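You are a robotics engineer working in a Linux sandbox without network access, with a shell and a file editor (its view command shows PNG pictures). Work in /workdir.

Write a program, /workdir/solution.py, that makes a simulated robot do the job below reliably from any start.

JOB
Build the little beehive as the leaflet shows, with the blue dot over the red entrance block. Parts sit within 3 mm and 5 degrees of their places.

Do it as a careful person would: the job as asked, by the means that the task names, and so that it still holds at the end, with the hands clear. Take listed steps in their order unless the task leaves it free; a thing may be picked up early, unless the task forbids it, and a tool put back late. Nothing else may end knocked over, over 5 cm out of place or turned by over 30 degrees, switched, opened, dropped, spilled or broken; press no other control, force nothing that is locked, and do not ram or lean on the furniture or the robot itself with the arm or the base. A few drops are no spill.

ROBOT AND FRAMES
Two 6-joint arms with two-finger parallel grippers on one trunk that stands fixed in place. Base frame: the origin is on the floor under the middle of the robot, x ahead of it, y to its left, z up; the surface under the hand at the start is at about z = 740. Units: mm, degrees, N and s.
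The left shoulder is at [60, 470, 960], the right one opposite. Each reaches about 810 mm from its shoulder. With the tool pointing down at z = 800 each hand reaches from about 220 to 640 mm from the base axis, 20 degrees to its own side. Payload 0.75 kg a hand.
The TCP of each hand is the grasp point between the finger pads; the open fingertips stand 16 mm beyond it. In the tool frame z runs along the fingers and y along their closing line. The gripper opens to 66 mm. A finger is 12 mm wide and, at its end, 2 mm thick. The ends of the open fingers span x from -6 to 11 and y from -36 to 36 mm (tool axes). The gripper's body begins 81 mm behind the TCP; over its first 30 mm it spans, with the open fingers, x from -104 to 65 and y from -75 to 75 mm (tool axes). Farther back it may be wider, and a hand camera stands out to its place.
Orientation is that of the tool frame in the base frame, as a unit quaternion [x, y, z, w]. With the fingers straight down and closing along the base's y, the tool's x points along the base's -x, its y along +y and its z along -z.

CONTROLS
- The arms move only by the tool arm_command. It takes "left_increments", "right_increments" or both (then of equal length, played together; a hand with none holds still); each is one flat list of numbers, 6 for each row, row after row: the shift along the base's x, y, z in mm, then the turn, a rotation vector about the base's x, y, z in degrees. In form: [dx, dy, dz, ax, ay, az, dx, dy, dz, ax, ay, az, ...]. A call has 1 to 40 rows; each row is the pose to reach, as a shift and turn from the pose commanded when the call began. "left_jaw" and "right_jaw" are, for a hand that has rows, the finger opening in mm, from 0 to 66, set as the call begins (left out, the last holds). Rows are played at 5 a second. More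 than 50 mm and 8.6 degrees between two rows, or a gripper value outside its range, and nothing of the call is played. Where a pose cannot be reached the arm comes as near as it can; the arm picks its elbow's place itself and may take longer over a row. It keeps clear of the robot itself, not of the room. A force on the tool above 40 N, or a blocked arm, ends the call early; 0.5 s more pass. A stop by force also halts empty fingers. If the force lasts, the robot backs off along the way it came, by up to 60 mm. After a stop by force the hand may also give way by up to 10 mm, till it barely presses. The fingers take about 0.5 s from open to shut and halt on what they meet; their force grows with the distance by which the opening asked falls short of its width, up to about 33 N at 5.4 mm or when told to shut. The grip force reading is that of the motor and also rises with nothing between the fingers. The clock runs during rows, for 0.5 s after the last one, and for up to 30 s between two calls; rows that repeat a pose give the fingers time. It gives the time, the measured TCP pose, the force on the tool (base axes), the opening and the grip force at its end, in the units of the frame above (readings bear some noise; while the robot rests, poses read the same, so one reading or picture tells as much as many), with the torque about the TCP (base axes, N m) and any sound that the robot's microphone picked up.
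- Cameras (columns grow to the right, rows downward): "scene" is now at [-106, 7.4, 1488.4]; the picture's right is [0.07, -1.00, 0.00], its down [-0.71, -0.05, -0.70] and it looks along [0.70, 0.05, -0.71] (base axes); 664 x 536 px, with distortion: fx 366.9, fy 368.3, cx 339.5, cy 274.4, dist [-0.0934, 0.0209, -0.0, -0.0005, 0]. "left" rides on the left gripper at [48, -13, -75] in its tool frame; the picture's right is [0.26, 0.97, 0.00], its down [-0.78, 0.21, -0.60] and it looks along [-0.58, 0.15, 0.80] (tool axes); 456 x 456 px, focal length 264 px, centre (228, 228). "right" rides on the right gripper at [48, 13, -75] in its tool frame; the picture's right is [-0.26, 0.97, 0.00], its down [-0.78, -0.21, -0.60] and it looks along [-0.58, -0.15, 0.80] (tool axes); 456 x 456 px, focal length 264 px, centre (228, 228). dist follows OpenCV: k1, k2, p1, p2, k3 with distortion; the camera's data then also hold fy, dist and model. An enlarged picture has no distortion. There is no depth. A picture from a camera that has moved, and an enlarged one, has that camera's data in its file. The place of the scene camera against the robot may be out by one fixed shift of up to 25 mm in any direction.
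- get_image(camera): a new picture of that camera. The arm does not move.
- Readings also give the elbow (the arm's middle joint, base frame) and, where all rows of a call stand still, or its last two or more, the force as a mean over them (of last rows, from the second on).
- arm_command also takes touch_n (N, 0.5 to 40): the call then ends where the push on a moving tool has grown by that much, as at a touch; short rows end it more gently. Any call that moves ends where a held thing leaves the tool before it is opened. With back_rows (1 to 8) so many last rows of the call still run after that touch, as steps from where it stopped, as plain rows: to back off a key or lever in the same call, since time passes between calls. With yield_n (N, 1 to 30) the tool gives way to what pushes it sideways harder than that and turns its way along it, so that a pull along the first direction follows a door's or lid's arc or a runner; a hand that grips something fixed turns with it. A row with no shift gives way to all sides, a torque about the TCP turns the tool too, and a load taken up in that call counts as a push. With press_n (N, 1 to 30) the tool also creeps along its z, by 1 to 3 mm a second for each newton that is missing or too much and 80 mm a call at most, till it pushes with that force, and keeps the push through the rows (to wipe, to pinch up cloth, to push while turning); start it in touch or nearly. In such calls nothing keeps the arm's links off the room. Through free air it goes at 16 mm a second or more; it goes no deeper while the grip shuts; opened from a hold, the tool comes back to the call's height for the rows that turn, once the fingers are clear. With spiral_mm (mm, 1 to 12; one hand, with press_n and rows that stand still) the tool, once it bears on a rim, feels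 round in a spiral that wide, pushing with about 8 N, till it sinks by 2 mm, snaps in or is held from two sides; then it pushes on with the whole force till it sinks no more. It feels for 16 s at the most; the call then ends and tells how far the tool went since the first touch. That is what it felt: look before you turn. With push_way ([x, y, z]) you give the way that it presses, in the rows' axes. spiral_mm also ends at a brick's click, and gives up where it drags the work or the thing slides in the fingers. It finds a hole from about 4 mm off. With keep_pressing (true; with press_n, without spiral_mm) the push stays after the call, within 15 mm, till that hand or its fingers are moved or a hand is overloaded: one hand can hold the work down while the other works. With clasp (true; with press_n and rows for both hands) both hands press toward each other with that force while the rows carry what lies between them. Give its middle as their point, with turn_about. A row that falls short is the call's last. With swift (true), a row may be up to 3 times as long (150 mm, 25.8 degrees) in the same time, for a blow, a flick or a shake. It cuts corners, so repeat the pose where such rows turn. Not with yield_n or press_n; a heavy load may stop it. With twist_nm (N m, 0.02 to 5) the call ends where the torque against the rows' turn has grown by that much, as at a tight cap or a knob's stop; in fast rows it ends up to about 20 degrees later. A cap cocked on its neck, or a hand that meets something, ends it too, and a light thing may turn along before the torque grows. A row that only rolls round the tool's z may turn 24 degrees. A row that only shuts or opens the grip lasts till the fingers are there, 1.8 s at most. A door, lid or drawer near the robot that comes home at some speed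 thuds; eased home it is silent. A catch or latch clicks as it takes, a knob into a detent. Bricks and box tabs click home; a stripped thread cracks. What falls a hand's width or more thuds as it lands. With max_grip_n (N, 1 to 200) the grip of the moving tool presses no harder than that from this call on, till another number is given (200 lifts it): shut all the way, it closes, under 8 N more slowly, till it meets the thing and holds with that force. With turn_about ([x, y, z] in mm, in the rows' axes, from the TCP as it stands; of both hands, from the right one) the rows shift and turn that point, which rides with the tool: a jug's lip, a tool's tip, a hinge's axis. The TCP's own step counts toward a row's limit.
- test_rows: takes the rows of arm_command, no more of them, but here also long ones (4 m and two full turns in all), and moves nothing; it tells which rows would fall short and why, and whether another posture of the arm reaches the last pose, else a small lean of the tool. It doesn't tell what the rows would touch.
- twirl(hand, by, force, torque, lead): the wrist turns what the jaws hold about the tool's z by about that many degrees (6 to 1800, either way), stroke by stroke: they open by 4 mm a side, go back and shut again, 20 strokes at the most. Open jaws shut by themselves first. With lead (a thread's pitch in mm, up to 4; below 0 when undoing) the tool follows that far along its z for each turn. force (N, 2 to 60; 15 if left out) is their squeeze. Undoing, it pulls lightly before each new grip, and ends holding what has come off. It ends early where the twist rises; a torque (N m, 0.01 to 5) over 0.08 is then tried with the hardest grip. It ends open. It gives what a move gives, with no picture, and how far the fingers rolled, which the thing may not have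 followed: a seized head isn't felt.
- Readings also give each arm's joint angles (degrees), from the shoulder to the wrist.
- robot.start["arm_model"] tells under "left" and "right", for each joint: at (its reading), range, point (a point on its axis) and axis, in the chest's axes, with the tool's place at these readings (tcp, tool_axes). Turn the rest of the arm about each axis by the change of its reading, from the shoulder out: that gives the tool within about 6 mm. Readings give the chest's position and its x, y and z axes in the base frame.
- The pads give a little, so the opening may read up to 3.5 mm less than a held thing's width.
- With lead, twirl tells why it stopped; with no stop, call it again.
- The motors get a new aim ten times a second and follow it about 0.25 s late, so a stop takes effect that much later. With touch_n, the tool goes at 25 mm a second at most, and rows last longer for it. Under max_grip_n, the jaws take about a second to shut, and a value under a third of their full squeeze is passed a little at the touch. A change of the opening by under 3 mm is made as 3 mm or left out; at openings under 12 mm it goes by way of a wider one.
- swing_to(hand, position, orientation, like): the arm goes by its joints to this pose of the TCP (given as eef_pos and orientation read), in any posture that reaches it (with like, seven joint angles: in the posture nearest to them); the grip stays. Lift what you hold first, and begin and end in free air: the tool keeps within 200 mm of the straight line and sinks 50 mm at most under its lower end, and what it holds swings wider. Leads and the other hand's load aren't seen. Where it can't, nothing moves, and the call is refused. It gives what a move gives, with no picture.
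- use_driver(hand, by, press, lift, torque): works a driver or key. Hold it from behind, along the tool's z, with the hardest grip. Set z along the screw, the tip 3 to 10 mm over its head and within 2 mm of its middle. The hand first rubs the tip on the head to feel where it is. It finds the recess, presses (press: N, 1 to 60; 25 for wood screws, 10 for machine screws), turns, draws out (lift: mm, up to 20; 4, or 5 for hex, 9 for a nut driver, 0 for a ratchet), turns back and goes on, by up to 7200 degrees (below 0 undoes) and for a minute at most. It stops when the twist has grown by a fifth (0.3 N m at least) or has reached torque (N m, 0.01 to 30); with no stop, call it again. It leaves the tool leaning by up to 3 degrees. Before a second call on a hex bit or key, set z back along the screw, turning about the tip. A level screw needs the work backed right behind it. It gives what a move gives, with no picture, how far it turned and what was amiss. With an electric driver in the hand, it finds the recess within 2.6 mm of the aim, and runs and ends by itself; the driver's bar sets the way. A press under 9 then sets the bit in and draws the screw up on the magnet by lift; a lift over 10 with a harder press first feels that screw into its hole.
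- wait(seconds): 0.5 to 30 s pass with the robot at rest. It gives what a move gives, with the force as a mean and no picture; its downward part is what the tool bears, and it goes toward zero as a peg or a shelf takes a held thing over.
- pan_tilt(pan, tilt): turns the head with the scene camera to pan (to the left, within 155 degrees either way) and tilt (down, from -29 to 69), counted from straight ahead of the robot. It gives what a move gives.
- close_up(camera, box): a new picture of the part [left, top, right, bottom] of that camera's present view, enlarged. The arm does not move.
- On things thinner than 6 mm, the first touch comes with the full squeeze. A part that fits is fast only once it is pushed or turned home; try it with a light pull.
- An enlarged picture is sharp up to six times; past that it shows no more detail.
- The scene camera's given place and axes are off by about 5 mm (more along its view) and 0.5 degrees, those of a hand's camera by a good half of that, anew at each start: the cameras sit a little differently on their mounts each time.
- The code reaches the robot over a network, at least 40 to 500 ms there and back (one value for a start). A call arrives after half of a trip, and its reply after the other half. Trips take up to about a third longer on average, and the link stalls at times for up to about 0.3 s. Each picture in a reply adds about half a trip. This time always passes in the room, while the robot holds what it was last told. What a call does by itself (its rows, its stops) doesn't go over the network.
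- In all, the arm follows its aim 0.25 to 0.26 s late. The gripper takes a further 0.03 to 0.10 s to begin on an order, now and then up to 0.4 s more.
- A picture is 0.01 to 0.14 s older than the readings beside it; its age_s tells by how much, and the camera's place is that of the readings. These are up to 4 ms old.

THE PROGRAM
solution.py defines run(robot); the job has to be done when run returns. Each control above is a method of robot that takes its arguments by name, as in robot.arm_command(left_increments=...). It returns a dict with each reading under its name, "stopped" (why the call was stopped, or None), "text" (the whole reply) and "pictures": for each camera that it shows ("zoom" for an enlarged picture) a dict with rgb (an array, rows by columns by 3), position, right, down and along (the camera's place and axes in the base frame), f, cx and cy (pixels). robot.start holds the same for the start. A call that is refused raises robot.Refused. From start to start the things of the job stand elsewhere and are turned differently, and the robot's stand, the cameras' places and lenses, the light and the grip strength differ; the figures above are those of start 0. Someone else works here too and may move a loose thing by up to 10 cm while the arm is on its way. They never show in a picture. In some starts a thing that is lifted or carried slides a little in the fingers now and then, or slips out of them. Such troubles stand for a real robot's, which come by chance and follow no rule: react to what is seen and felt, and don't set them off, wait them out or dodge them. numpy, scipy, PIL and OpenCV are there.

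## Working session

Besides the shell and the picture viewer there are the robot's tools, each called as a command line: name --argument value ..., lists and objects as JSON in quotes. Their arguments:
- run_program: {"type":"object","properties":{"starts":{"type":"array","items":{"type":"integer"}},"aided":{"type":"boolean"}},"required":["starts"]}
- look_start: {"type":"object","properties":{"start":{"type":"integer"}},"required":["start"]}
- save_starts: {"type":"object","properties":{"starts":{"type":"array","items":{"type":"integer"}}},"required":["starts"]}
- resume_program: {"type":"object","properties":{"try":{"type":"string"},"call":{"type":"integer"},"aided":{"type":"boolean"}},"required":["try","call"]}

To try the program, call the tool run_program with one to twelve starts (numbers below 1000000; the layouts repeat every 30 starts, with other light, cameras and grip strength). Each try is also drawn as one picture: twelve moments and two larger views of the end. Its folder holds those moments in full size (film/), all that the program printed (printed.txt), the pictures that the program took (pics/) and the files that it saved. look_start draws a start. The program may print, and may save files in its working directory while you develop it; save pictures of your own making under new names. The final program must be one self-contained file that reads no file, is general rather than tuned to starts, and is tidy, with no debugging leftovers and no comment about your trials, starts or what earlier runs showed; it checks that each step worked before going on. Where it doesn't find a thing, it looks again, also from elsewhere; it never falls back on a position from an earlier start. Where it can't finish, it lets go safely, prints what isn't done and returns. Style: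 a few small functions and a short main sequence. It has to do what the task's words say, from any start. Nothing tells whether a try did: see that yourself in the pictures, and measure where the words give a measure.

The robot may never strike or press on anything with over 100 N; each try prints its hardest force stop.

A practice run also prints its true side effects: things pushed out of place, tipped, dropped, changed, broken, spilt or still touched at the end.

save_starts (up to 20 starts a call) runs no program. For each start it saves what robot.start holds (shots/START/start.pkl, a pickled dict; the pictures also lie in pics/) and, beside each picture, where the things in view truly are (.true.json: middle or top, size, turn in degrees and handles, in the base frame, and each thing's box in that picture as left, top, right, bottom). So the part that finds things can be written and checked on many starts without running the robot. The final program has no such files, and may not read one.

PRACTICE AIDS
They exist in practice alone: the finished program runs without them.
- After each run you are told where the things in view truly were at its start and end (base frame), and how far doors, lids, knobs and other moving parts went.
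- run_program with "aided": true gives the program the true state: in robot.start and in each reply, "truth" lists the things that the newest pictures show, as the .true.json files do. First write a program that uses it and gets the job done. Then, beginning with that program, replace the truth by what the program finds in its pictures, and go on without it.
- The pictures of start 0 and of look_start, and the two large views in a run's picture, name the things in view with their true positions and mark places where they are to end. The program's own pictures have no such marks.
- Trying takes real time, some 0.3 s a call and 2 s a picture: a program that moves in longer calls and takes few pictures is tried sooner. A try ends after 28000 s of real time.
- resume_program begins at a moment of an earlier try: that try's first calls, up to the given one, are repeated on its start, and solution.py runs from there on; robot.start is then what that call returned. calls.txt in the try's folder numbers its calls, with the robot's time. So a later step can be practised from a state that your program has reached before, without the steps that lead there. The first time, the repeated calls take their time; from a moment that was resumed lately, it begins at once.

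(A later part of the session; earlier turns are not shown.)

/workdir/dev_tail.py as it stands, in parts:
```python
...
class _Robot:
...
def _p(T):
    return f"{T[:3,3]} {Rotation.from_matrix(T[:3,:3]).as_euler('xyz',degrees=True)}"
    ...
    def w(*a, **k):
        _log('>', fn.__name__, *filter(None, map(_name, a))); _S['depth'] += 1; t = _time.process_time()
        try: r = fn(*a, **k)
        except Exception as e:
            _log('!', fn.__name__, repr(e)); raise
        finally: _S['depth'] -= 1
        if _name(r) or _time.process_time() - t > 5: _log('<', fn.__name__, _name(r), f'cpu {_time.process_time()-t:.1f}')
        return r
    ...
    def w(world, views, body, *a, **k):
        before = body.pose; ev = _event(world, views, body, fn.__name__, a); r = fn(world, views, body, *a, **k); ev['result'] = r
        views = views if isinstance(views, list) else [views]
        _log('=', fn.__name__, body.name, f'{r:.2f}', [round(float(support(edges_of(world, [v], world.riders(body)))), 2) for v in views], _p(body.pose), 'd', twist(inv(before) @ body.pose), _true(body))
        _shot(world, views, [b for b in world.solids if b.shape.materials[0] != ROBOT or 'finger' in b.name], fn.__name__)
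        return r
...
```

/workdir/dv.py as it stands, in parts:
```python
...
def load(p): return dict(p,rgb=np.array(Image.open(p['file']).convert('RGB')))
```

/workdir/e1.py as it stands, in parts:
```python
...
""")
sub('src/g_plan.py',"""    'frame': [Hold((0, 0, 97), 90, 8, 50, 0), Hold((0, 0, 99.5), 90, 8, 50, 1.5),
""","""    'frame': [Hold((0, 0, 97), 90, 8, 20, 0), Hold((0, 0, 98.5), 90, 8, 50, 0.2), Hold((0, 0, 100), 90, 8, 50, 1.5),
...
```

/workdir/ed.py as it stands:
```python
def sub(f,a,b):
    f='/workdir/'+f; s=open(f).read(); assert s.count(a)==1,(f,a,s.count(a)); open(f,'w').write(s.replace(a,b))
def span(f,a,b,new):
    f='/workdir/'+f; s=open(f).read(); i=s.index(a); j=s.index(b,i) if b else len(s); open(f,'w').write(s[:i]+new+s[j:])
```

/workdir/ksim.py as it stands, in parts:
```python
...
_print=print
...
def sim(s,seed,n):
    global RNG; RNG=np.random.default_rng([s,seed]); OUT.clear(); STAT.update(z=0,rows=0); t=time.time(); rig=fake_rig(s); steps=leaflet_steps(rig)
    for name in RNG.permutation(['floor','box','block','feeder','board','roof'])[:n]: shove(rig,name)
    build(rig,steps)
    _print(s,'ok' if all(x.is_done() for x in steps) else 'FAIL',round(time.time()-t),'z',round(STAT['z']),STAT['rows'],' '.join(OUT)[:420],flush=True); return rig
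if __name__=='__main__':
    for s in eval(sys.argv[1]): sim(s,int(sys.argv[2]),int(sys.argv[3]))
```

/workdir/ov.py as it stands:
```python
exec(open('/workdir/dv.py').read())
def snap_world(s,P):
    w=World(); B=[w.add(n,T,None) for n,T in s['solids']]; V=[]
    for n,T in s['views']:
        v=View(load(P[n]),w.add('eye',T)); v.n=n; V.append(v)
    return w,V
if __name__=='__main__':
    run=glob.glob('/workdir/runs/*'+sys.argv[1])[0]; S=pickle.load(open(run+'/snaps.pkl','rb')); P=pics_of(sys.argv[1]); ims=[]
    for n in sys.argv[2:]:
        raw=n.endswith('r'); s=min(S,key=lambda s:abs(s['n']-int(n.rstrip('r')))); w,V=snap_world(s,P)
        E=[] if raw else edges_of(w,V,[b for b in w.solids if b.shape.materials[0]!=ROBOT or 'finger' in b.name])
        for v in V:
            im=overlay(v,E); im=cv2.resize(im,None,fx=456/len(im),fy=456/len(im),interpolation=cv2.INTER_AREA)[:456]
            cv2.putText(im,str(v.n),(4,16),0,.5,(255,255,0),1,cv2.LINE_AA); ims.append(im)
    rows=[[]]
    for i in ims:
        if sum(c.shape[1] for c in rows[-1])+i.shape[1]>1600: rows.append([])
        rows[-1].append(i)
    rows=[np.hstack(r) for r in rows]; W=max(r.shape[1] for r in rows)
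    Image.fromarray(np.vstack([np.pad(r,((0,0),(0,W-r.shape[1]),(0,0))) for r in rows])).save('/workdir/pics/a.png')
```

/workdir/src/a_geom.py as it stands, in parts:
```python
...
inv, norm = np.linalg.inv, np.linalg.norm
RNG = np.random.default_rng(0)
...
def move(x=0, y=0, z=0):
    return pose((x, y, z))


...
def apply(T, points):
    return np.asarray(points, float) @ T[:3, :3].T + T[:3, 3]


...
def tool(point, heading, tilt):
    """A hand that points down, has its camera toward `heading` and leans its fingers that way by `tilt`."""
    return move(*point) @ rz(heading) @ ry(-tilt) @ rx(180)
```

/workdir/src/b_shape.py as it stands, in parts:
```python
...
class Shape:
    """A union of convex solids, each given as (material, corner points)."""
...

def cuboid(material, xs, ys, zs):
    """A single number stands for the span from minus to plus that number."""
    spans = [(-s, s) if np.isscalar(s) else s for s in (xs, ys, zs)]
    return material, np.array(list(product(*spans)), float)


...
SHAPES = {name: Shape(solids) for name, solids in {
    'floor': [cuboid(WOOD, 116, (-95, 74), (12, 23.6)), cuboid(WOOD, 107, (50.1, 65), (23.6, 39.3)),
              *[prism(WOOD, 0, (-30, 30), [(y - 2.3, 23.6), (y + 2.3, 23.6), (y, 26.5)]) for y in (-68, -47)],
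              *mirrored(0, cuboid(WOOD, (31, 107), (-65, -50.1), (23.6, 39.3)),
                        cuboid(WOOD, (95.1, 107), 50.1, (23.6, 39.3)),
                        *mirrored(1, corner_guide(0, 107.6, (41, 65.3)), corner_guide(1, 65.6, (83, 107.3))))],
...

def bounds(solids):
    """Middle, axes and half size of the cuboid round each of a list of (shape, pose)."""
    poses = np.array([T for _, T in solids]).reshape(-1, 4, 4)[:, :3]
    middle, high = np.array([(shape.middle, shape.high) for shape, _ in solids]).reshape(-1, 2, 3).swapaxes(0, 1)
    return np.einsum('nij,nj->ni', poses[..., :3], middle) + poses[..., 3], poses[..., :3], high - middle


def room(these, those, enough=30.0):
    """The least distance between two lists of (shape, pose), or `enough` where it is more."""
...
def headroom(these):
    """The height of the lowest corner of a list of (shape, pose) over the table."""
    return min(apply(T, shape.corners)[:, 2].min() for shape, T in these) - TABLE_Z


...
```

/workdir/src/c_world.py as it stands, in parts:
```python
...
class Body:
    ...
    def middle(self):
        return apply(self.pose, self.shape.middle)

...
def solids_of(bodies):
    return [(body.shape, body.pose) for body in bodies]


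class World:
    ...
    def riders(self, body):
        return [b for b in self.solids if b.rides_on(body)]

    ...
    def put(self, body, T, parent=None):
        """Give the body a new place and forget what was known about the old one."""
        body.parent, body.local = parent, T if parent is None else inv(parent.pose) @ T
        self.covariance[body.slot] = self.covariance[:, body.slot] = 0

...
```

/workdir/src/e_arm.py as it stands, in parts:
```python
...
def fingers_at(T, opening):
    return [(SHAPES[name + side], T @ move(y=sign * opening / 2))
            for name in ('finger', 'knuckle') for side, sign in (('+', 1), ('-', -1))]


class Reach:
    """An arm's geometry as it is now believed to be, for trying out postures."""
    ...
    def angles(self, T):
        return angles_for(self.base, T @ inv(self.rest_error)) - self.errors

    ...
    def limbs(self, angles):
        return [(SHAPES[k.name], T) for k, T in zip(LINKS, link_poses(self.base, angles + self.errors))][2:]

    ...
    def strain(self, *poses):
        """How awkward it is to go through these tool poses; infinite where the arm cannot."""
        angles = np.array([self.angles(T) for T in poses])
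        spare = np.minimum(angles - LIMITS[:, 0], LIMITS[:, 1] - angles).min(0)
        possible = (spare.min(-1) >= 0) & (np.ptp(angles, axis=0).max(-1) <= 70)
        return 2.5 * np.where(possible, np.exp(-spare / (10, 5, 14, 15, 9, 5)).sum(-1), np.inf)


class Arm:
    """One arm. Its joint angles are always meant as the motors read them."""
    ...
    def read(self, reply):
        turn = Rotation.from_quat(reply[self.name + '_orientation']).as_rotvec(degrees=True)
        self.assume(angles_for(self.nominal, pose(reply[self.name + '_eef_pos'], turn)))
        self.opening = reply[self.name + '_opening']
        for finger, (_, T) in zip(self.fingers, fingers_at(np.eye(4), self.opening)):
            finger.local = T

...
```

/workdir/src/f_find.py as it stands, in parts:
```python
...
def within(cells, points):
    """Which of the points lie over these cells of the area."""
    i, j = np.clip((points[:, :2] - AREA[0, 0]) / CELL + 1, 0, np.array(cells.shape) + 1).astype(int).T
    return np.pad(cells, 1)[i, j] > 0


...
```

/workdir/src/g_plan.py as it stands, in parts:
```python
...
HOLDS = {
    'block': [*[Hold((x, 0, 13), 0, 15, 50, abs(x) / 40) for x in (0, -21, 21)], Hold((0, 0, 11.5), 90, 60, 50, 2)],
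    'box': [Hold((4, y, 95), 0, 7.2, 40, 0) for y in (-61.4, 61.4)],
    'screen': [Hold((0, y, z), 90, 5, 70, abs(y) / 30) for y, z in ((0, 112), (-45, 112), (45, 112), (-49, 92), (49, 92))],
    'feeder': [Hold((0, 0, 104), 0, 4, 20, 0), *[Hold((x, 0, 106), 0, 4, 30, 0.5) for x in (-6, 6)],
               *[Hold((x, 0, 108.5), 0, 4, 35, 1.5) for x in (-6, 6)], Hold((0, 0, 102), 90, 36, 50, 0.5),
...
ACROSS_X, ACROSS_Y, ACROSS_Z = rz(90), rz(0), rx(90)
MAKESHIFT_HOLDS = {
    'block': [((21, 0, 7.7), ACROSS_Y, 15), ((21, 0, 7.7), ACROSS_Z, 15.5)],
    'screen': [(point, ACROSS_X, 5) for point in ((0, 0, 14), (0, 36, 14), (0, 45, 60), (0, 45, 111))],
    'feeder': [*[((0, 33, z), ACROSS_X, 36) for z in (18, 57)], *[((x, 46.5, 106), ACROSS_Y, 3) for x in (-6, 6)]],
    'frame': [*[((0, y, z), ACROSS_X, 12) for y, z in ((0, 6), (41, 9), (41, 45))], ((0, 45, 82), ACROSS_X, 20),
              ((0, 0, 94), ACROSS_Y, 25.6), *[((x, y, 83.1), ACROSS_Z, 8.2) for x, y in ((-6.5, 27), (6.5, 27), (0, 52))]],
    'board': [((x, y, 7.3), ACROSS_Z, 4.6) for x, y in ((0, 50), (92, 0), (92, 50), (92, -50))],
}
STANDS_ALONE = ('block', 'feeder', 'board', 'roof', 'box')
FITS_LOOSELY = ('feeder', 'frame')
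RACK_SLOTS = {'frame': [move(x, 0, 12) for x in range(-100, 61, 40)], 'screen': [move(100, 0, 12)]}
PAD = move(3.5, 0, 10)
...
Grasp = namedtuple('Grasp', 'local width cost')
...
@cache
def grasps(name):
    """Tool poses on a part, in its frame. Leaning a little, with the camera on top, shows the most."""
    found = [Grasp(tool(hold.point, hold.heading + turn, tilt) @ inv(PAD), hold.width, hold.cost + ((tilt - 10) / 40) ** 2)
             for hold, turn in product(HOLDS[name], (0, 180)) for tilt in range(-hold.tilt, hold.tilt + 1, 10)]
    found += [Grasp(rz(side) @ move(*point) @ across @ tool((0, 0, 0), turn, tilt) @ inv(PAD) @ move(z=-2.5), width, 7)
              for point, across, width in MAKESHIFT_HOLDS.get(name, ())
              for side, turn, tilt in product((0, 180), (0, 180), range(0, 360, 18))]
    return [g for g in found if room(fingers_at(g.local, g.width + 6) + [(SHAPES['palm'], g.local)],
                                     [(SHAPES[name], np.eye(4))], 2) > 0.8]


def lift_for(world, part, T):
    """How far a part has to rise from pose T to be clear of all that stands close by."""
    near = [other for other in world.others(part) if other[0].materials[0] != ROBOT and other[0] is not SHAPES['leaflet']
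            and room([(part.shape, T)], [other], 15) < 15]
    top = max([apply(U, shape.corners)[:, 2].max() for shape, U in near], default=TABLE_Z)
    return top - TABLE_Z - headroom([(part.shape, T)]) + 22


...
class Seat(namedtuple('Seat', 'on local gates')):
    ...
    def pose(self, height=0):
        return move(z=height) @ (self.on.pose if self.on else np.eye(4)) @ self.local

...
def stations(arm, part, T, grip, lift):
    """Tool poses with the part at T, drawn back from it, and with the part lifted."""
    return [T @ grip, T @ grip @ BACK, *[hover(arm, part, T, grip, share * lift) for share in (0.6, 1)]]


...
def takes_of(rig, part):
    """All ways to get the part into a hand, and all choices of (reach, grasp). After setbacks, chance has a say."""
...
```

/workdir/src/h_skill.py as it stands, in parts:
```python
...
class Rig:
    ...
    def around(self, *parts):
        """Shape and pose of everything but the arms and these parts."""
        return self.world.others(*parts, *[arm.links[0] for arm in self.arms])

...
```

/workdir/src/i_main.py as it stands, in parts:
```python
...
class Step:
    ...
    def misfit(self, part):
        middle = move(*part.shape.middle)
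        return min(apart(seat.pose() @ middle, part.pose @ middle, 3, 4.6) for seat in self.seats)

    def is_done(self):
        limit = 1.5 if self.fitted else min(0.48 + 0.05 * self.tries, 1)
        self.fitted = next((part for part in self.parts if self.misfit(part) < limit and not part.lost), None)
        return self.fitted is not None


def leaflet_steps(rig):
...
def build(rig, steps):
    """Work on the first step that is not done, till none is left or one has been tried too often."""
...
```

```bash
cd /workdir && cat > kdrop.py <<'E'
# kdrop.py layouts seed : drop parts along the dry-run paths in my own physics model -> drops/L_seed.pkl
import mujoco
src=open('ksim.py').read(); exec(src[:src.index("if __name__")])
_si=Shape.__init__
def _keep(s,solids): _si(s,solids); s.parts=solids
Shape.__init__=_keep
b=open('src/b_shape.py').read(); G=dict(globals()); exec(b[b.index('def cuboid'):b.index('def bounds')],G); PARTS={k:v.parts for k,v in G['SHAPES'].items()}
def geoms(name):
    out=''
    for i,(m,p) in enumerate(PARTS[name]):
        lo,hi=p.min(0),p.max(0)
        if len(p)==8 and all(len(set(c))==2 for c in p.T): out+=f'<geom type="box" size="{v((hi-lo)/2000)}" pos="{v((hi+lo)/2000)}"/>'
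        else: out+=f'<geom type="mesh" mesh="{name}{i}"/>'
    return out
v=lambda a:' '.join(f'{x:.6f}' for x in np.ravel(a))
def at(T): return f'pos="{v(T[:3,3]/1000)}" quat="{v(np.roll(Rotation.from_matrix(T[:3,:3]).as_quat(),1))}"'
def drop(state,k,vel):
    names={n for n,_,_ in state}
    xml='<mujoco><option timestep="0.001"/><default><geom friction="0.6 0.005 0.0001" density="500" solref="0.004 1"/></default><asset>'+''.join(f'<mesh name="{n}{i}" vertex="{v(p/1000)}"/>' for n in names for i,(m,p) in enumerate(PARTS[n]))+'</asset><worldbody><geom type="plane" size="2 2 1" pos="0 0 0.74"/>'
    for i,(n,T,_) in enumerate(state): xml+=f'<body {at(T)}>'+'<freejoint/>'*(i==k)+geoms(n)+'</body>'
    m=mujoco.MjModel.from_xml_string(xml+'</worldbody></mujoco>'); d=mujoco.MjData(m); d.qvel[:3]=vel/1000+RNG.normal(0,.01,3); d.qvel[3:]=RNG.normal(0,.5,3)
    for _ in range(2500): mujoco.mj_step(m,d)
    T=move(*d.qpos[:3]*1000); T[:3,:3]=Rotation.from_quat(np.roll(d.qpos[3:7],-1)).as_matrix(); return T
def bodies(rig): return [*rig.things.values(),*rig.frames]
MOM=[]; _p=Arm.play
def _play2(s,path,free=True,**k):
    if s.load and len(path)>3:
        r=Reach(s); B=bodies(RIG[0]); P=[r.pose(q)@s.load.local for q in path]
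        for A,C in zip(P,P[1:]): MOM.append(([(b.name,A if b is s.load else b.pose,b.parent and b.parent.name) for b in B],B.index(s.load),(C-A)[:3,3]*5*RNG.uniform(.3,1),AGE[0])); AGE[0]+=1
    _p(s,path,free,**k)
Arm.play=_play2; RIG=[0]; AGE=[0]; _fr=fake_rig; _pk=pick
def fake_rig(s): RIG[0]=_fr(s); return RIG[0]
def pick(*a): AGE[0]=0; _pk(*a)
if __name__=='__main__':
  os.makedirs('drops',exist_ok=True)
  for s in eval(sys.argv[1]):
    MOM.clear(); sim(s,int(sys.argv[2]),0); out=[]
    for name,n in dict(block=3,box=3,screen=5,feeder=3,frame=10,board=3,roof=3).items():
        M=[m for m in MOM if m[0][m[1]][0]==name]; w=np.array([np.exp(-m[3]/25)+.1 for m in M])
        for i in RNG.choice(len(M),n,p=w/w.sum()):
            st,k,vel,age=M[i]; out.append(dict(layout=s,name=name,state=st,k=k,end=drop(st,k,vel),age=age))
    pickle.dump(out,open(f'drops/{s}_{sys.argv[2]}.pkl','wb'))
E
(timeout 550 python kdrop.py "range(0,30,2)" 1 > o1.txt 2>&1 & timeout 550 python kdrop.py "range(1,30,2)" 1 > o2.txt 2>&1; wait); cut -c1-170 o1.txt o2.txt | tail -32
```

```text
0 ok 73 z 1085 1461 bl6l15 bo0l7 sc5r5>l5 fe3r4 fr5r20>l8 fr5r20>l8 fr4r20>l8 fr4r20>l8 fr4r20>l8 bo2r24 ro1l18
2 ok 66 z 1043 1284 bl1l15 bo0l7 sc4r5>l5 fe6r36>l4 fr3l8 fr3l8 fr3r20>l8 fr3r20>l8 fr3r20>l8 bo1l24 ro0l18
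4 ok 78 z 1063 1158 bl0l15 bo0l7 sc4r5>l5 fe5r4_ fe1l4 fr2l8 fr3l8 fr3r20>l8 fr3r20>l8 fr3r20>l8 bo0l24 ro1l18
6 ok 64 z 1058 1133 bl2l15 bo0l7 sc6r5>l5 fe1r4 fr5r20>l8 fr4r8 fr4r20>l8 fr4r20>l8 fr4r20>l8 bo1r24 ro0l18
8 ok 97 z 1078 1467 bl0l15 bo0l7 sc6r5>l5 fe5r4 fr6r20>l8 fr5r20>l8 fr4r20>l8 fr5r20>l8 fr7r20>l8 bo3r24 ro1l18
10 ok 69 z 1077 977 bl1l15 bo0l7 sc5r5>l5 fe6r4 fr2r8 fr4r20>l8 fr1r8 fr4r8 fr2r8 bo1r24 ro0l18
12 ok 86 z 1090 1149 bl2l15 bo0l7 sc3r5 fe1r4 fr5r20>l8 fr2r8 fr4r20>l8 fr2r8 fr4r20>l8 bo1r24 ro1l18
1 ok 60 z 1091 940 bl1l15 bo1l7 sc1r5 fe1r4 fr5r8 fr1r8 fr2r8 fr1r8 fr1r8 bo1r24 ro1l18
3 ok 68 z 1069 1538 bl0l15 bo0l7 sc4r5>l5 fe6r4_ fe2l4 fr5r20>l8 fr4r20>l8 fr4r20>l8 fr4r20>l8 fr4r20>l8 bo1l24 ro1l18
5 ok 77 z 1069 1433 bl0l15 bo0l7 sc5r5>l5 fe5r36>l4 fr3r8 fr4r20>l8 fr4r8 fr4r20>l8 fr4r20>l8 bo2r24 ro1l18
7 ok 76 z 1088 1322 bl0l15 bo0l7 sc5r5 fe1r4 fr5r20>l8 fr2r8 fr4r20>l8 fr4r20>l8 fr4r20>l8 bo1r24 ro1l18
9 ok 78 z 1068 1205 bl0l15 bo0l7 sc5r5>l5 fe6r36>l4 fr3l8 fr3r8 fr3r20>l8 fr3r20>l8 fr4r20>l8 bo1l24 ro1l18
11 ok 76 z 1058 1343 bl1l15 bo0l7 sc4r5>l5 fe6r36_ fe1l4 fr2l8 fr2l8 fr3r20>l8 fr3r20>l8 fr3r20>l8 bo1l24 ro1l18
13 ok 74 z 1070 1004 bl0l15 bo0l7 sc4r5>l5 fe5r4_ fe0l4 fr2l8 fr1l8 fr2l8 fr2l8 fr4r20>l8 bo0l24 ro0l18
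```

```bash
cd /workdir; cat > kcov.py <<'E'
# kcov.py names layouts [seed] : can the fallen part be brought to its seat?
src=open('ksim.py').read(); exec(src[:src.index("if __name__")])
def case_rig(c):
    rig=fake_rig(c['layout']); B=[*rig.things.values(),*rig.frames]; w=rig.world
    for b,(n,T,par) in zip(B,c['state']): w.put(b,T)
    for b,(n,T,par) in zip(B,c['state']):
        if par in rig.things: w.put(b,T,rig.things[par])
    part=B[c['k']]; w.put(part,c['end']); part.fell=True
    if room(solids_of([part]),solids_of(w.riders(rig.things['floor'])))<3: w.put(part,part.pose,rig.things['floor'])
    return rig,part
def lies(rig,part):
    on=[b.name[:3] for b in rig.world.solids if b is not part and room(solids_of([part]),solids_of([b]),2)<1]+['tab']*int(headroom(solids_of([part]))<1)
    R=part.pose[2,:3]; k=np.abs(R).argmax()
    return f"{'+-'[int(R[k]<0)] if k==2 else ''}{'xyz'[k]}{np.degrees(np.arccos(min(1,abs(R[k])))):.0f} {part.middle.astype(int)} {'+'.join(on)}"+' OFF'*int(not within(rig.world.table,part.middle[None])[0])
def cases(names,layouts,seed=1):
    for s in layouts:
        if os.path.exists(f'drops/{s}_{seed}.pkl'):
            for i,c in enumerate(pickle.load(open(f'drops/{s}_{seed}.pkl','rb'))):
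                if c['name'] in names: yield f'{s}:{i}',c
if __name__=='__main__':
    only=sys.argv[4].split() if len(sys.argv)>4 else None
    for tag,c in cases(sys.argv[1].split(),eval(sys.argv[2]),sys.argv[3]):
        if only and tag not in only: continue
        RNG=np.random.default_rng(1); OUT.clear(); STAT.update(z=0,rows=0); t=time.time(); rig,part=case_rig(c); how=lies(rig,part); steps=leaflet_steps(rig)
        n=sum(st.is_done() for st in steps); todo=[st for st in steps if st.fitted]
        if all(st.fitted is not part for st in steps): todo.append(next(st for st in steps if not st.fitted and part in st.parts))
        todo[-1].tries=5
        build(rig,todo)
        _print('ok  ' if all(x.is_done() for x in todo) else 'FAIL',tag,part.name,how,round(time.time()-t),' '.join(dict.fromkeys(OUT)).replace('**Setback: ','*')[:100],flush=True)
E
(nohup python kdrop.py "range(14,30)" 1 > o1.txt 2>&1 &) ; timeout 570 python kcov.py "frame" "range(14)" 1 > o2.txt 2>&1; cut -c1-150 o2.txt | grep -v ' +z[0-9] ' | tail -80
```

```text
ok   0:23 frame x5 [449 104 895] box+fra 0 
FAIL 1:15 frame x19 [ 470 -112  761] rac+tab 44 *no hand can bring the frame to its place.
ok   1:16 frame x25 [ 491 -118  765] flo+rac+tab 0 
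ok   1:19 frame +z23 [ 466 -191  817] fra+rac 6 fr9r26M
ok   1:20 frame x34 [ 461 -150  771] rac+tab 0 
ok   1:21 frame x3 [ 455 -236  778] rac 0 
ok   1:23 frame x25 [ 417 -186  778] boa+rac 0 
ok   2:15 frame x14 [ 446 -164  767] boa+rac 0 
ok   2:16 frame x12 [348 -51 767] boa 0 
ok   2:18 frame y27 [466 -61 791] fra+boa+tab 0 
ok   2:19 frame x14 [486  38 770] flo+rac 0 
ok   2:20 frame +z20 [549 -27 816] fra+rac 0 
ok   2:23 frame x13 [384 -81 764] boa 0 
ok   3:14 frame +z40 [519  27 801] box+rac 0 
ok   3:15 frame x3 [419 -33 757] boa 0 
ok   3:16 frame x4 [247 -10 752] boa+tab OFF 0 
ok   3:17 frame x3 [ 426 -130  758] boa 0 
ok   3:23 frame +z45 [ 559 -110  803] fra+rac 0 
FAIL 4:14 frame y32 [404 222 827] flo+box 55 *no hand can bring the frame to its place.
ok   4:15 frame x3 [350 -89 758] boa 0 
ok   4:16 frame y36 [427 -78 787] tab 0 
ok   4:17 frame x24 [ 417 -155  769] boa+rac+tab 0 
ok   4:18 frame x13 [339 -76 767] boa 0 
ok   4:19 frame x3 [447  29 778] rac 0 
ok   4:20 frame x26 [429  74 774] flo+rac+tab 13 fr15l8M>r20>l8
ok   4:21 frame x14 [ 416 -147  769] boa+rac 0 
ok   4:22 frame x3 [323 -92 758] boa 0 
ok   4:23 frame x16 [428  74 768] flo+rac+tab 0 
ok   5:14 frame +z13 [395  79 841] box 0 
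ok   5:16 frame x35 [ 436 -191  782] fra+fra+fra+boa 0 
ok   5:17 frame x10 [387 -69 756] boa+tab 0 
ok   5:18 frame x3 [491 -87 778] rac 0 
ok   5:20 frame x10 [430 -84 770] boa+rac 7 fr12r8M>l8
FAIL 5:21 frame x17 [460 -60 772] flo+fra+rac 33 *no hand can bring the frame to its place.
ok   5:22 frame x9 [ 402 -182  767] boa+rac 0 
ok   5:23 frame x18 [443 -67 771] boa+rac 0 
ok   6:14 frame x11 [435 -32 769] boa+rac 11 fr13r8M>l8
ok   6:16 frame x34 [ 474 -162  779] fra+boa+rac+tab 0 
ok   6:17 frame x13 [ 437 -225  767] boa+rac 0 
ok   6:20 frame x16 [ 398 -184  764] boa+tab 0 
ok   6:21 frame x17 [ 393 -184  765] boa 0 
ok   6:22 frame x13 [485 -45 773] rac 0 
ok   6:23 frame y15 [ 655 -105  803] rac+tab 0 
ok   7:15 frame x3 [223  75 748] tab 0 
FAIL 7:21 frame x3 [284  37 748] tab 38 *no hand can bring the frame to its place.
ok   7:22 frame x0 [ 320 -185  769] boa 0 
ok   7:23 frame x10 [ 386 -239  770] boa+rac 0 
ok   8:16 frame x10 [ 350 -188  768] boa 0 
ok   8:17 frame x10 [364 -79 756] boa+tab 6 fr9r8M>l8
ok   8:20 frame x7 [282 -59 754] boa+tab 6 fr9r8M>l8
ok   8:21 frame x3 [ 531 -252  778] rac 0 
ok   8:22 frame x14 [464 -93 775] rac 0 
FAIL 8:23 frame x2 [518 -48 775] flo+box+rac 41 *no hand can bring the frame to its place.
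ok   9:14 frame +z16 [514 131 842] box 4 fr4l8
ok   9:15 frame +z32 [399  34 785] box+tab 17 fr23r26M>l12M>r20>l8
ok   9:16 frame x17 [306 -91 764] boa+tab 0 
ok   9:18 frame x9 [368 -47 776] rac 0 
ok   9:20 frame +z30 [425 -75 816] fra+rac 0 
ok   9:21 frame x8 [367 -16 772] rac 10 fr16l26M>r12M>l8
ok   9:22 frame x14 [312 -83 768] boa+rac 0 
ok   10:15 frame x10 [ 433 -188  755] boa+tab 0 
ok   10:16 frame +z28 [376  38 810] flo+box 0 
ok   10:19 frame +z40 [377 -29 900] box 7 fr3l8
ok   10:20 frame +z30 [411  29 824] flo+box+scr+fra 0 
ok   10:21 frame x25 [ 500 -170  770] rac+tab 0 
ok   10:23 frame +z19 [371  41 813] flo+box 0 
ok   11:17 frame +z29 [420 169 888] box 6 fr3l8
ok   11:18 frame x45 [483 -31 809] fra+rac 0 
ok   11:20 frame x18 [ 371 -121  766] boa+rac+tab 0 
ok   11:21 frame x3 [521  23 778] rac 0 
FAIL 11:22 frame x21 [466  42 785] flo+fra 49 *no hand can bring the frame to its place.
ok   11:23 frame x1 [433  39 775] flo+rac 0 
ok   12:14 frame +z29 [455 -99 816] fra+rac 6 fr12r8M>l8
ok   12:16 frame x3 [456 -86 778] rac 0 
ok   12:17 frame x10 [276 -81 763] flo+boa 5 fr12r8M>l8
ok   12:20 frame x3 [468 -87 778] rac 0 
ok   12:22 frame x11 [418  92 893] box+scr+fra 0 
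ok   13:17 frame x3 [487  14 778] rac 0 
ok   13:19 frame x6 [490 185 894] box+scr+fra 0 
ok   13:23 frame x12 [338 -24 766] boa+rac 0 
```

```bash
cd /workdir && cat > t1.py <<'E'
s_=open('kcov.py').read(); exec(s_[:s_.index("if __name__=='__main__':\n")])
for tag,c in cases(['frame'],[1]):
    rig,part=case_rig(c); steps=leaflet_steps(rig)
    _print(tag,c['k'],lies(rig,part),[int(s.is_done()) for s in steps],[round(s.misfit(part),1) for s in steps[4:9]],[s.fitted is part for s in steps[4:9]])
E
python t1.py; python kcov.py frame "[1]" 1 "1:21 1:20"
```

```text
1:14 10 +z0 [ 466 -218  803] rac [0, 0, 0, 1, 0, 0, 0, 0, 0, 0, 0] [np.float64(80.7), np.float64(81.3), np.float64(79.2), np.float64(79.5), np.float64(78.8)] [False, False, False, False, False]
1:15 9 x19 [ 470 -112  761] rac+tab [0, 0, 0, 1, 0, 0, 0, 0, 0, 0, 0] [np.float64(51.3), np.float64(54.5), np.float64(49.6), np.float64(51.3), np.float64(49.5)] [False, False, False, False, False]
1:16 10 x25 [ 491 -118  765] flo+rac+tab [0, 0, 0, 1, 0, 0, 0, 0, 0, 0, 0] [np.float64(51.2), np.float64(58.9), np.float64(50.7), np.float64(54.7), np.float64(52.0)] [False, False, False, False, False]
1:17 9 +z0 [ 465 -177  803] rac [0, 0, 0, 1, 0, 0, 0, 0, 0, 0, 0] [np.float64(67.5), np.float64(68.3), np.float64(65.7), np.float64(66.2), np.float64(65.3)] [False, False, False, False, False]
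1:18 10 +z0 [394  11 834] box [0, 0, 0, 1, 0, 1, 0, 0, 0, 0, 0] [np.float64(37.5), np.float64(0.2), np.float64(28.1), np.float64(9.5), np.float64(18.8)] [False, True, False, False, False]
1:19 9 +z23 [ 466 -191  817] fra+rac [0, 0, 0, 1, 0, 0, 0, 0, 0, 0, 0] [np.float64(71.2), np.float64(72.0), np.float64(69.6), np.float64(70.0), np.float64(69.1)] [False, False, False, False, False]
1:20 10 x34 [ 461 -150  771] rac+tab [0, 0, 0, 1, 0, 0, 0, 0, 0, 0, 0] [np.float64(61.7), np.float64(62.1), np.float64(59.7), np.float64(59.9), np.float64(59.0)] [False, False, False, False, False]
1:21 11 x3 [ 455 -236  778] rac [0, 0, 0, 1, 0, 0, 0, 0, 0, 0, 0] [np.float64(88.3), np.float64(87.2), np.float64(86.5), np.float64(86.0), np.float64(85.8)] [False, False, False, False, False]
1:22 9 +z8 [ 466 -173  803] rac [0, 0, 0, 1, 0, 0, 0, 0, 0, 0, 0] [np.float64(65.9), np.float64(67.0), np.float64(64.2), np.float64(64.7), np.float64(63.7)] [False, False, False, False, False]
1:23 10 x25 [ 417 -186  778] boa+rac [0, 0, 0, 1, 0, 0, 0, 0, 0, 0, 0] [np.float64(76.7), np.float64(69.4), np.float64(73.2), np.float64(69.4), np.float64(70.7)] [False, False, False, False, False]
ok   1:20 frame x34 [ 461 -150  771] rac+tab 0 
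ok   1:21 frame x3 [ 455 -236  778] rac 0 
```

```bash
cd /workdir && python - <<'E'
from ed import *
sub('kcov.py',"        n=sum(st.is_done()","        for st in steps: st.tries=2\n        n=sum(st.is_done()")
E
(nohup python kcov.py "frame" "range(14)" 1 > o2.txt 2>&1 &); sleep 575; cat o1.txt | wc -l; wc -l o2.txt
```

```text
12
43 o2.txt
```

```bash
cd /workdir && python ov.py 021_start201 $(grep -n 'track screen' runs/021_start201/log.txt | awk '{print $2}' | head -4 | tr '\n' ' '); grep 'track screen' runs/021_start201/log.txt | cut -c1-80; cat big.py
```

```text
 112   321   = track screen 0.81 [0.81, 0.78] [ 456.8 -251.1  752.1] [  -0.1    
 115   325   = track screen 0.81 [0.8, 0.79] [ 456.8 -251.1  752.2] [  -0.1    3
 123   353  = track screen 0.73 [0.63, 0.75] [388.6 -90.1 882.4] [-20.2   0.2  -
 127   360   = track screen 0.75 [0.74, 0.74] [388.4 -90.  882.1] [-20.2   0.3  
 131   365   = track screen 0.75 [0.76, 0.73] [388.5 -90.1 882. ] [-20.3   0.3  
 144   410    = track screen 0.63 [0.6, 0.62, 0.7] [406.8  69.3 907.6] [-0.1  0.
 149   416    = track screen 0.60 [0.65, 0.57, 0.61] [410.   67.2 877.3] [-0.4 -
 165   446  = track screen 0.56 [0.56, 0.57, 0.64] [409.2  69.9 764.2] [-0.3 -0.
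# big.py run:picture[:body] ... -> pics/a.png, enlarged crop round the body with thin model edges
import sys; A=sys.argv[1:]; __name__='x'; exec(open('/workdir/ov.py').read())
ims=[]
for a in A:
    r,n,name=a.split(':'); n=int(n); run=glob.glob('/workdir/runs/*'+r)[0]; S=pickle.load(open(run+'/snaps.pkl','rb')); P=pics_of(r)
    s=[s for s in S if n in [v[0] for v in s['views']]][-1]; w,V=snap_world(s,P); v=[v for v in V if v.n==n][0]
    B=[b for b in w.solids if b.name==name]; E=edges_of(w,[v],B)
    px=np.vstack([e.pixels() for e in E]); lo=np.maximum(px.min(0)-25,0).astype(int); hi=np.minimum(px.max(0)+25,v.size).astype(int); k=780/(hi-lo).max()
    im=cv2.resize(v.rgb[lo[1]:hi[1],lo[0]:hi[0]],None,fx=k,fy=k,interpolation=cv2.INTER_CUBIC)
    for e in E:
        off,clear=e.measure(3); sup=clear*np.exp(-.5*(off/np.hypot(.9,.45*e.scale))**2)
        for p,s_ in zip((e.pixels()-lo+.5)*k-.5,sup): cv2.circle(im,tuple((p*16).astype(int).tolist()),20,(0,255,255) if s_>.4 else (255,0,255),-1,cv2.LINE_AA,4)
    ims.append(im)
sheet(ims,2)
```

View /workdir/pics/a.png

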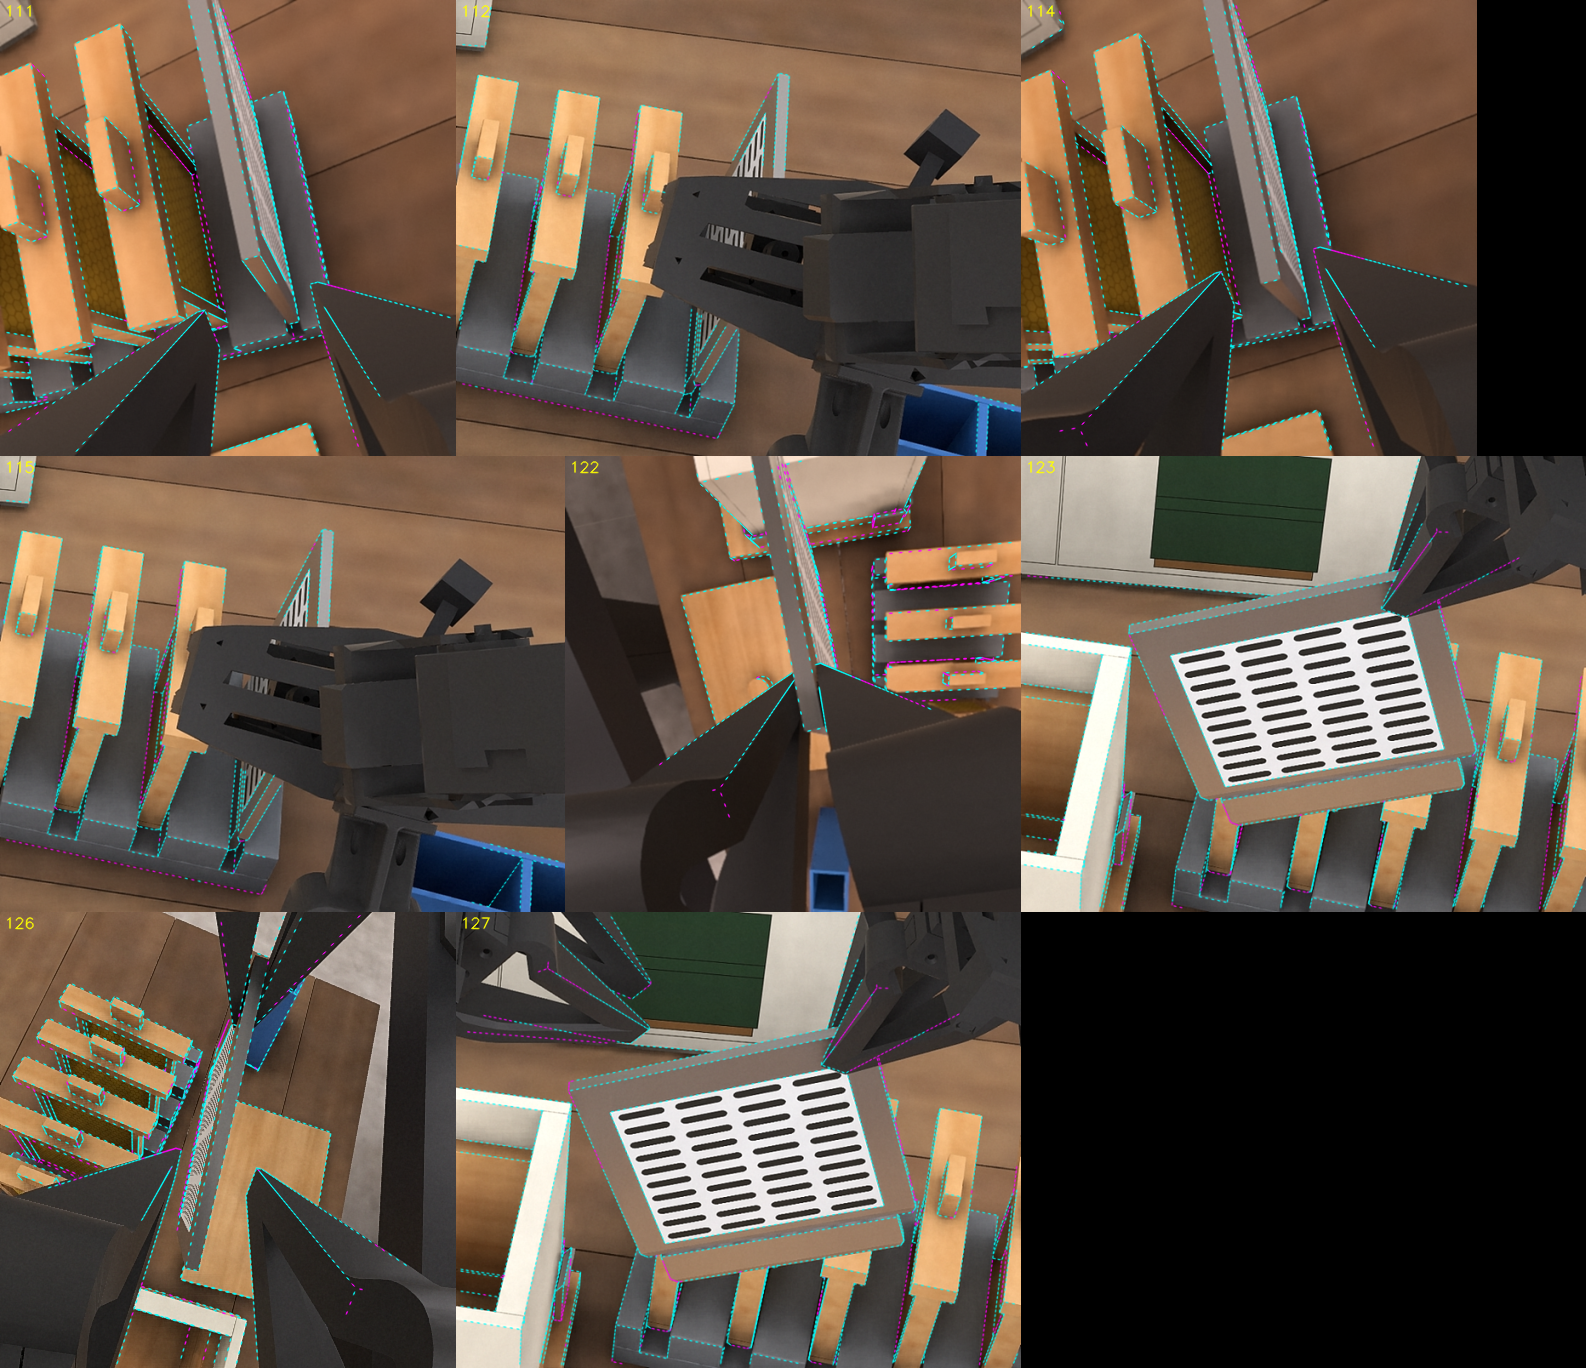

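```bash
cd /workdir && sleep 120; pkill -f kcov.py; cut -c1-150 o2.txt | grep -v ' +z[0-9] '; cat > ktake.py <<'E'
# ktake.py names [v]: is there any way to take hold of the fallen part?
s_=open('kcov.py').read(); exec(s_[:s_.index("if __name__=='__main__':\n")])
for name in sys.argv[1].split():
    n=bad=0; out=[]
    for tag,c in cases([name],range(30)):
        RNG=np.random.default_rng(1); rig,part=case_rig(c); n+=1
        if c['end'][2,2]>.99 and name!='block': continue
        if not takes_of(rig,part)[0]: bad+=1; out.append(f'{tag} {lies(rig,part)}'.replace('[ ','[').replace('  ',' '))
    _print(name,len(grasps(name)),'grasps; no take in',bad,'of',n,flush=True)
    if len(sys.argv)>2: _print(' | '.join(out))
E
wc -l o1.txt
```

```text
ok   0:14 frame x6 [459  38 894] box+scr 10 fr8r8M>l8
ok   0:15 frame x3 [ 429 -258  758] boa 5 fr11r8M>l8
ok   0:16 frame x18 [ 458 -179  763] boa+tab 7 fr11r8M>l8
ok   0:19 frame x3 [ 262 -207  748] tab OFF 5 fr12r8M>l8
ok   0:20 frame x3 [ 428 -116  758] boa 6 fr8r8M>l8
ok   0:21 frame x3 [309 -23 748] tab 6 fr9r8M>l8
ok   0:22 frame x3 [256 160 748] tab OFF 10 fr13l8M>r20>l8
ok   0:23 frame x5 [449 104 895] box+fra 8 fr7r8M>l8
FAIL 1:15 frame x19 [ 470 -112  761] rac+tab 44 *no hand can bring the frame to its place.
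FAIL 1:16 frame x25 [ 491 -118  765] flo+rac+tab 58 *no hand can bring the frame to its place.
ok   1:19 frame +z23 [ 466 -191  817] fra+rac 6 fr9r26M
FAIL 1:20 frame x34 [ 461 -150  771] rac+tab 61 *no hand can bring the frame to its place.
FAIL 1:21 frame x3 [ 455 -236  778] rac 44 *no hand can bring the frame to its place.
ok   1:23 frame x25 [ 417 -186  778] boa+rac 7 fr11r8M>l8
ok   2:15 frame x14 [ 446 -164  767] boa+rac 5 fr10r8M>l8
ok   2:16 frame x12 [348 -51 767] boa 6 fr8r8M>l8
ok   2:18 frame y27 [466 -61 791] fra+boa+tab 7 fr8r8M>l8
FAIL 2:19 frame x14 [486  38 770] flo+rac 47 *no hand can bring the frame to its place.
ok   2:20 frame +z20 [549 -27 816] fra+rac 7 fr9r12M>l8
ok   2:23 frame x13 [384 -81 764] boa 6 fr8r8M>l8
ok   3:14 frame +z40 [519  27 801] box+rac 10 fr12l20>r20>l8
ok   3:15 frame x3 [419 -33 757] boa 5 fr8r8M>l8
ok   3:16 frame x4 [247 -10 752] boa+tab OFF 9 fr13l8M>r20>l8
ok   3:17 frame x3 [ 426 -130  758] boa 4 fr10r8M>l8
ok   3:23 frame +z45 [ 559 -110  803] fra+rac 6 fr10r8M>l8
FAIL 4:14 frame y32 [404 222 827] flo+box 52 *no hand can bring the frame to its place.
ok   4:15 frame x3 [350 -89 758] boa 6 fr10r8M>l8
ok   4:16 frame y36 [427 -78 787] tab 8 fr8r8M>l8
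FAIL 4:17 frame x24 [ 417 -155  769] boa+rac+tab 49 *no hand can bring the frame to its place.
ok   4:18 frame x13 [339 -76 767] boa 7 fr8r8M>l8
ok   4:19 frame x3 [447  29 778] rac 14 fr13l26M>r12M>l8
ok   4:20 frame x26 [429  74 774] flo+rac+tab 14 fr15l8M>r20>l8
ok   4:21 frame x14 [ 416 -147  769] boa+rac 6 fr10r8M>l8
ok   4:22 frame x3 [323 -92 758] boa 7 fr10r8M>l8
FAIL 4:23 frame x16 [428  74 768] flo+rac+tab 53 *no hand can bring the frame to its place.
ok   5:14 frame +z13 [395  79 841] box 6 fr1l8
ok   5:16 frame x35 [ 436 -191  782] fra+fra+fra+boa 5 fr11r8M>l8
ok   5:17 frame x10 [387 -69 756] boa+tab 6 fr10r8M>l8
14 o1.txt
```

```bash
cd /workdir && (python ktake.py "frame" > o2.txt 2>&1 & python ktake.py "screen block box feeder board roof" v > o3.txt 2>&1; wait); cat o2.txt o3.txt
```

```text
frame 372 grasps; no take in 31 of 300
screen 322 grasps; no take in 48 of 145
0:6 x6 [298 -84 748] boa+tab | 0:7 x14 [350 -196 759] boa+tab | 0:8 x18 [375 -176 764] boa+tab | 0:10 x11 [422 -233 763] boa | 1:6 x13 [352 -138 756] flo+boa+tab | 2:6 x0 [361 -284 742] tab | 2:8 x0 [373 -265 742] tab | 3:8 x11 [374 -63 768] boa | 3:9 x11 [377 56 758] flo+boa+tab | 4:7 x0 [504 -340 742] tab | 4:8 x14 [402 -152 762] fee+fra+boa+rac+tab | 5:7 x13 [403 -87 768] boa+rac | 5:8 x17 [568 -339 759] rac+tab | 5:9 x0 [307 -81 752] boa | 5:10 x16 [369 -133 768] boa | 6:8 x19 [491 -288 762] rac+tab | 8:6 x0 [277 16 742] tab | 8:9 x10 [318 29 756] flo+tab | 9:10 x0 [398 -336 742] tab | 10:6 x16 [440 -163 757] boa+rac+tab | 10:10 x1 [425 -259 771] boa+rac | 11:7 x4 [403 -259 747] boa+tab | 11:8 x9 [351 -203 752] boa+tab | 11:10 x15 [416 -243 758] rac+tab | 12:10 x15 [578 -13 758] rac+tab | 13:6 x15 [332 -31 757] boa+tab | 13:7 x18 [334 -31 772] boa+rac | 13:10 x11 [315 181 756] flo+tab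 | 16:10 x11 [363 -198 763] boa+rac | 17:9 y25 [416 104 816] flo+box | 18:8 x16 [434 -357 759] rac+tab | 20:6 x11 [327 -81 763] boa | 20:8 x22 [354 46 773] flo+box+boa | 21:7 y25 [427 156 816] flo+box | 21:8 x24 [445 -269 767] rac+tab | 21:9 x0 [335 -204 752] boa | 21:10 x17 [350 -70 760] boa+tab | 22:9 x14 [337 -201 761] boa+tab | 22:10 x12 [408 -170 767] boa | 23:6 x0 [457 -371 742] tab | 23:9 x0 [454 -406 742] tab | 25:7 x19 [408 -163 764] boa+tab | 25:10 x19 [473 -319 767] rac+tab | 26:7 x0 [576 -434 742] tab | 26:8 x17 [451 -424 760] rac+tab | 27:9 x0 [538 -291 742] fee+tab | 27:10 x16 [366 -198 764] boa+rac+tab | 28:8 x15 [364 -296 762] boa+rac+tab
block 248 grasps; no take in 3 of 87
0:0 y0 [588 121 747] tab | 14:0 y0 [516 330 747] tab | 25:2 y0 [409 80 747] tab
box 36 grasps; no take in 1 of 87
27:3 -z38 [421 349 823] roo+tab
feeder 314 grasps; no take in 17 of 90
4:11 x4 [299 -190 763] boa+tab | 4:13 x0 [315 36 767] boa | 5:11 x0 [309 -344 757] tab | 5:13 x0 [319 -217 767] boa | 9:11 x0 [245 -21 767] boa | 9:13 x13 [299 30 773] flo+boa+tab | 10:12 x0 [772 -279 757] tab | 10:13 y0 [609 -58 787] lea+tab | 13:11 x0 [280 164 757] tab | 15:12 x0 [177 220 757] tab OFF | 16:11 x0 [701 -252 757] tab | 19:13 x0 [556 10 757] lea+tab | 21:12 x0 [343 -172 767] boa | 22:12 x16 [338 -179 775] boa+tab | 27:12 x0 [289  8 767] boa | 28:13 x27 [599 -34 778] lea+tab | 29:12 x0 [244 56 757] tab
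board 408 grasps; no take in 2 of 90
17:26 -z19 [405 -185 757] rac+tab | 19:26 -z14 [344 -139 756] rac+tab
roof 18 grasps; no take in 11 of 90
2:29 -z32 [440 402 776] tab | 4:29 -z32 [555 456 776] tab | 8:29 -z32 [340 365 776] tab | 9:29 -z32 [377 376 776] tab | 12:27 -z32 [347 352 776] tab OFF | 16:27 -z32 [349 256 776] tab OFF | 18:27 -z32 [506 402 776] lea+tab | 19:29 -z32 [356 374 776] tab | 22:27 +z19 [525 61 945] boa | 24:29 -z32 [297 354 776] tab | 25:27 -z32 [640 373 776] tab OFF
```

```bash
cd /workdir && cat > kwhy.py <<'E'
s_=open('kcov.py').read(); exec(s_[:s_.index("if __name__=='__main__':\n")])
NAME={id(v):k for k,v in SHAPES.items()}
def worst(solids,obs):
    r=[(room([a],[b]),NAME[id(a[0])],NAME[id(b[0])]) for a in solids for b in obs]+[(headroom([a]),NAME[id(a[0])],'table') for a in solids]
    return min(r)
for tag,c in cases(list(HOLDS),range(30)):
    if tag not in sys.argv[1].split(): continue
    RNG=np.random.default_rng(1); rig,part=case_rig(c); _print(tag,part.name,lies(rig,part)); takes,choices=takes_of(rig,part); obst=rig.around(part); lift=lift_for(rig.world,part,part.pose); R=[]
    for reach,g in choices:
        U=part.pose@g.local; P=stations(reach.arm,part,part.pose,g.local,lift)
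        if reach.strain(U)<np.inf:
            a=worst([s for V in P for s in fingers_at(V,g.width+1)],obst); b=worst([s for V in P for s in reach.limbs(reach.angles(V))+fingers_at(V,g.width+6)[2:]],obst)
            R.append((min(a[0]-.6,b[0]-3),f"   {reach.arm.name[0]} {apply(g.local@PAD,(0,0,0)).round()} w{g.width} dir{U[:3,2].round(1)} st{float(reach.strain(*P)):.1f} {a[0]:.1f} {a[1]}/{a[2]} {b[0]:.1f} {b[1]}/{b[2]}"))
    _print('  takes',len(takes),'lift',round(lift))
    for _,s in sorted(set(R),reverse=True)[:int(sys.argv[2])]: _print(s)
E
python - <<'E'
from ed import *
span('src/g_plan.py',"MAKESHIFT_HOLDS = {","STANDS_ALONE",'''MAKESHIFT_HOLDS = {
    'block': [([0, 21], [0], [7.7], ACROSS_Y, 15), ([21], [0], [7.7], ACROSS_Z, 15.5), ([0], [0], [7.7], ACROSS_X, 60)],
    'screen': [([0], [0, 36], [14], ACROSS_X, 5), ([0], [45], [60, 111], ACROSS_X, 5)],
    'feeder': [([0], [33], [18, 57], ACROSS_X, 36), ([6, 10], [46.5], [108], ACROSS_Y, 3), ([10], [0], [108], ACROSS_Y, 4)],
    'frame': [([0], [0, 41], [7], ACROSS_X, 12), ([0], [41], [45], ACROSS_X, 12), ([0], [45], [82], ACROSS_X, 20),
              ([0], [0], [94], ACROSS_Y, 25.6), ([5.5], [27, 53], [83.1], ACROSS_Z, 8.2),
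              ([5.5], [43], [22, 62], ACROSS_Y, 6), ([5.5], [25], [3.5], ACROSS_Z, 7)],
    'board': [([0, 92], [0, 50], [7.3], ACROSS_Z, 4.6)],
}
''')
span('src/g_plan.py',"@cache\ndef grasps","def lift_for",'''@cache
def grasps(name):
    """Tool poses on a part, in its frame. Leaning a little, with the camera on top, shows the most."""
    def fits(g):
        return room(fingers_at(g.local, g.width + 6) + [(SHAPES['palm'], g.local)], [(SHAPES[name], np.eye(4))], 2) > 0.8

    found = [Grasp(tool(hold.point, hold.heading + turn, tilt) @ inv(PAD), hold.width, hold.cost + ((tilt - 10) / 40) ** 2)
             for hold, turn in product(HOLDS[name], (0, 180)) for tilt in range(-hold.tilt, hold.tilt + 1, 10)]
    for xs, ys, zs, across, width in MAKESHIFT_HOLDS.get(name, ()):
        points = product(*[np.union1d(values, np.negative(values)) for values in (xs, ys)], zs)
        for point, turn, tilt in product(points, (0, 180), range(0, 360, 18)):
            T = move(*point) @ across @ tool((0, 0, 0), turn, tilt) @ inv(PAD)
            found += islice(filter(fits, (Grasp(T @ move(z=-back), width, 2 + 2 * back) for back in (2.5, 4, 5.5, 7))), 1)
    return list(filter(fits, found))


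''')
E
(python ktake.py "frame" v > o2.txt 2>&1 & python ktake.py "block feeder board" v > o3.txt 2>&1; wait); cat o2.txt o3.txt
```

```text
frame 624 grasps; no take in 1 of 300
10:16 +z28 [376 38 810] flo+box
block 328 grasps; no take in 2 of 90
0:0 y0 [588 121 747] tab | 14:0 y0 [516 330 747] tab
feeder 348 grasps; no take in 17 of 90
4:11 x4 [299 -190 763] boa+tab | 4:13 x0 [315 36 767] boa | 5:11 x0 [309 -344 757] tab | 5:13 x0 [319 -217 767] boa | 9:11 x0 [245 -21 767] boa | 9:13 x13 [299 30 773] flo+boa+tab | 10:12 x0 [772 -279 757] tab | 10:13 y0 [609 -58 787] lea+tab | 13:11 x0 [280 164 757] tab | 15:12 x0 [177 220 757] tab OFF | 16:11 x0 [701 -252 757] tab | 19:13 x0 [556 10 757] lea+tab | 21:12 x0 [343 -172 767] boa | 22:12 x16 [338 -179 775] boa+tab | 27:12 x0 [289  8 767] boa | 28:13 x27 [599 -34 778] lea+tab | 29:12 x0 [244 56 757] tab
board 412 grasps; no take in 2 of 90
17:26 -z19 [405 -185 757] rac+tab | 19:26 -z14 [344 -139 756] rac+tab
```

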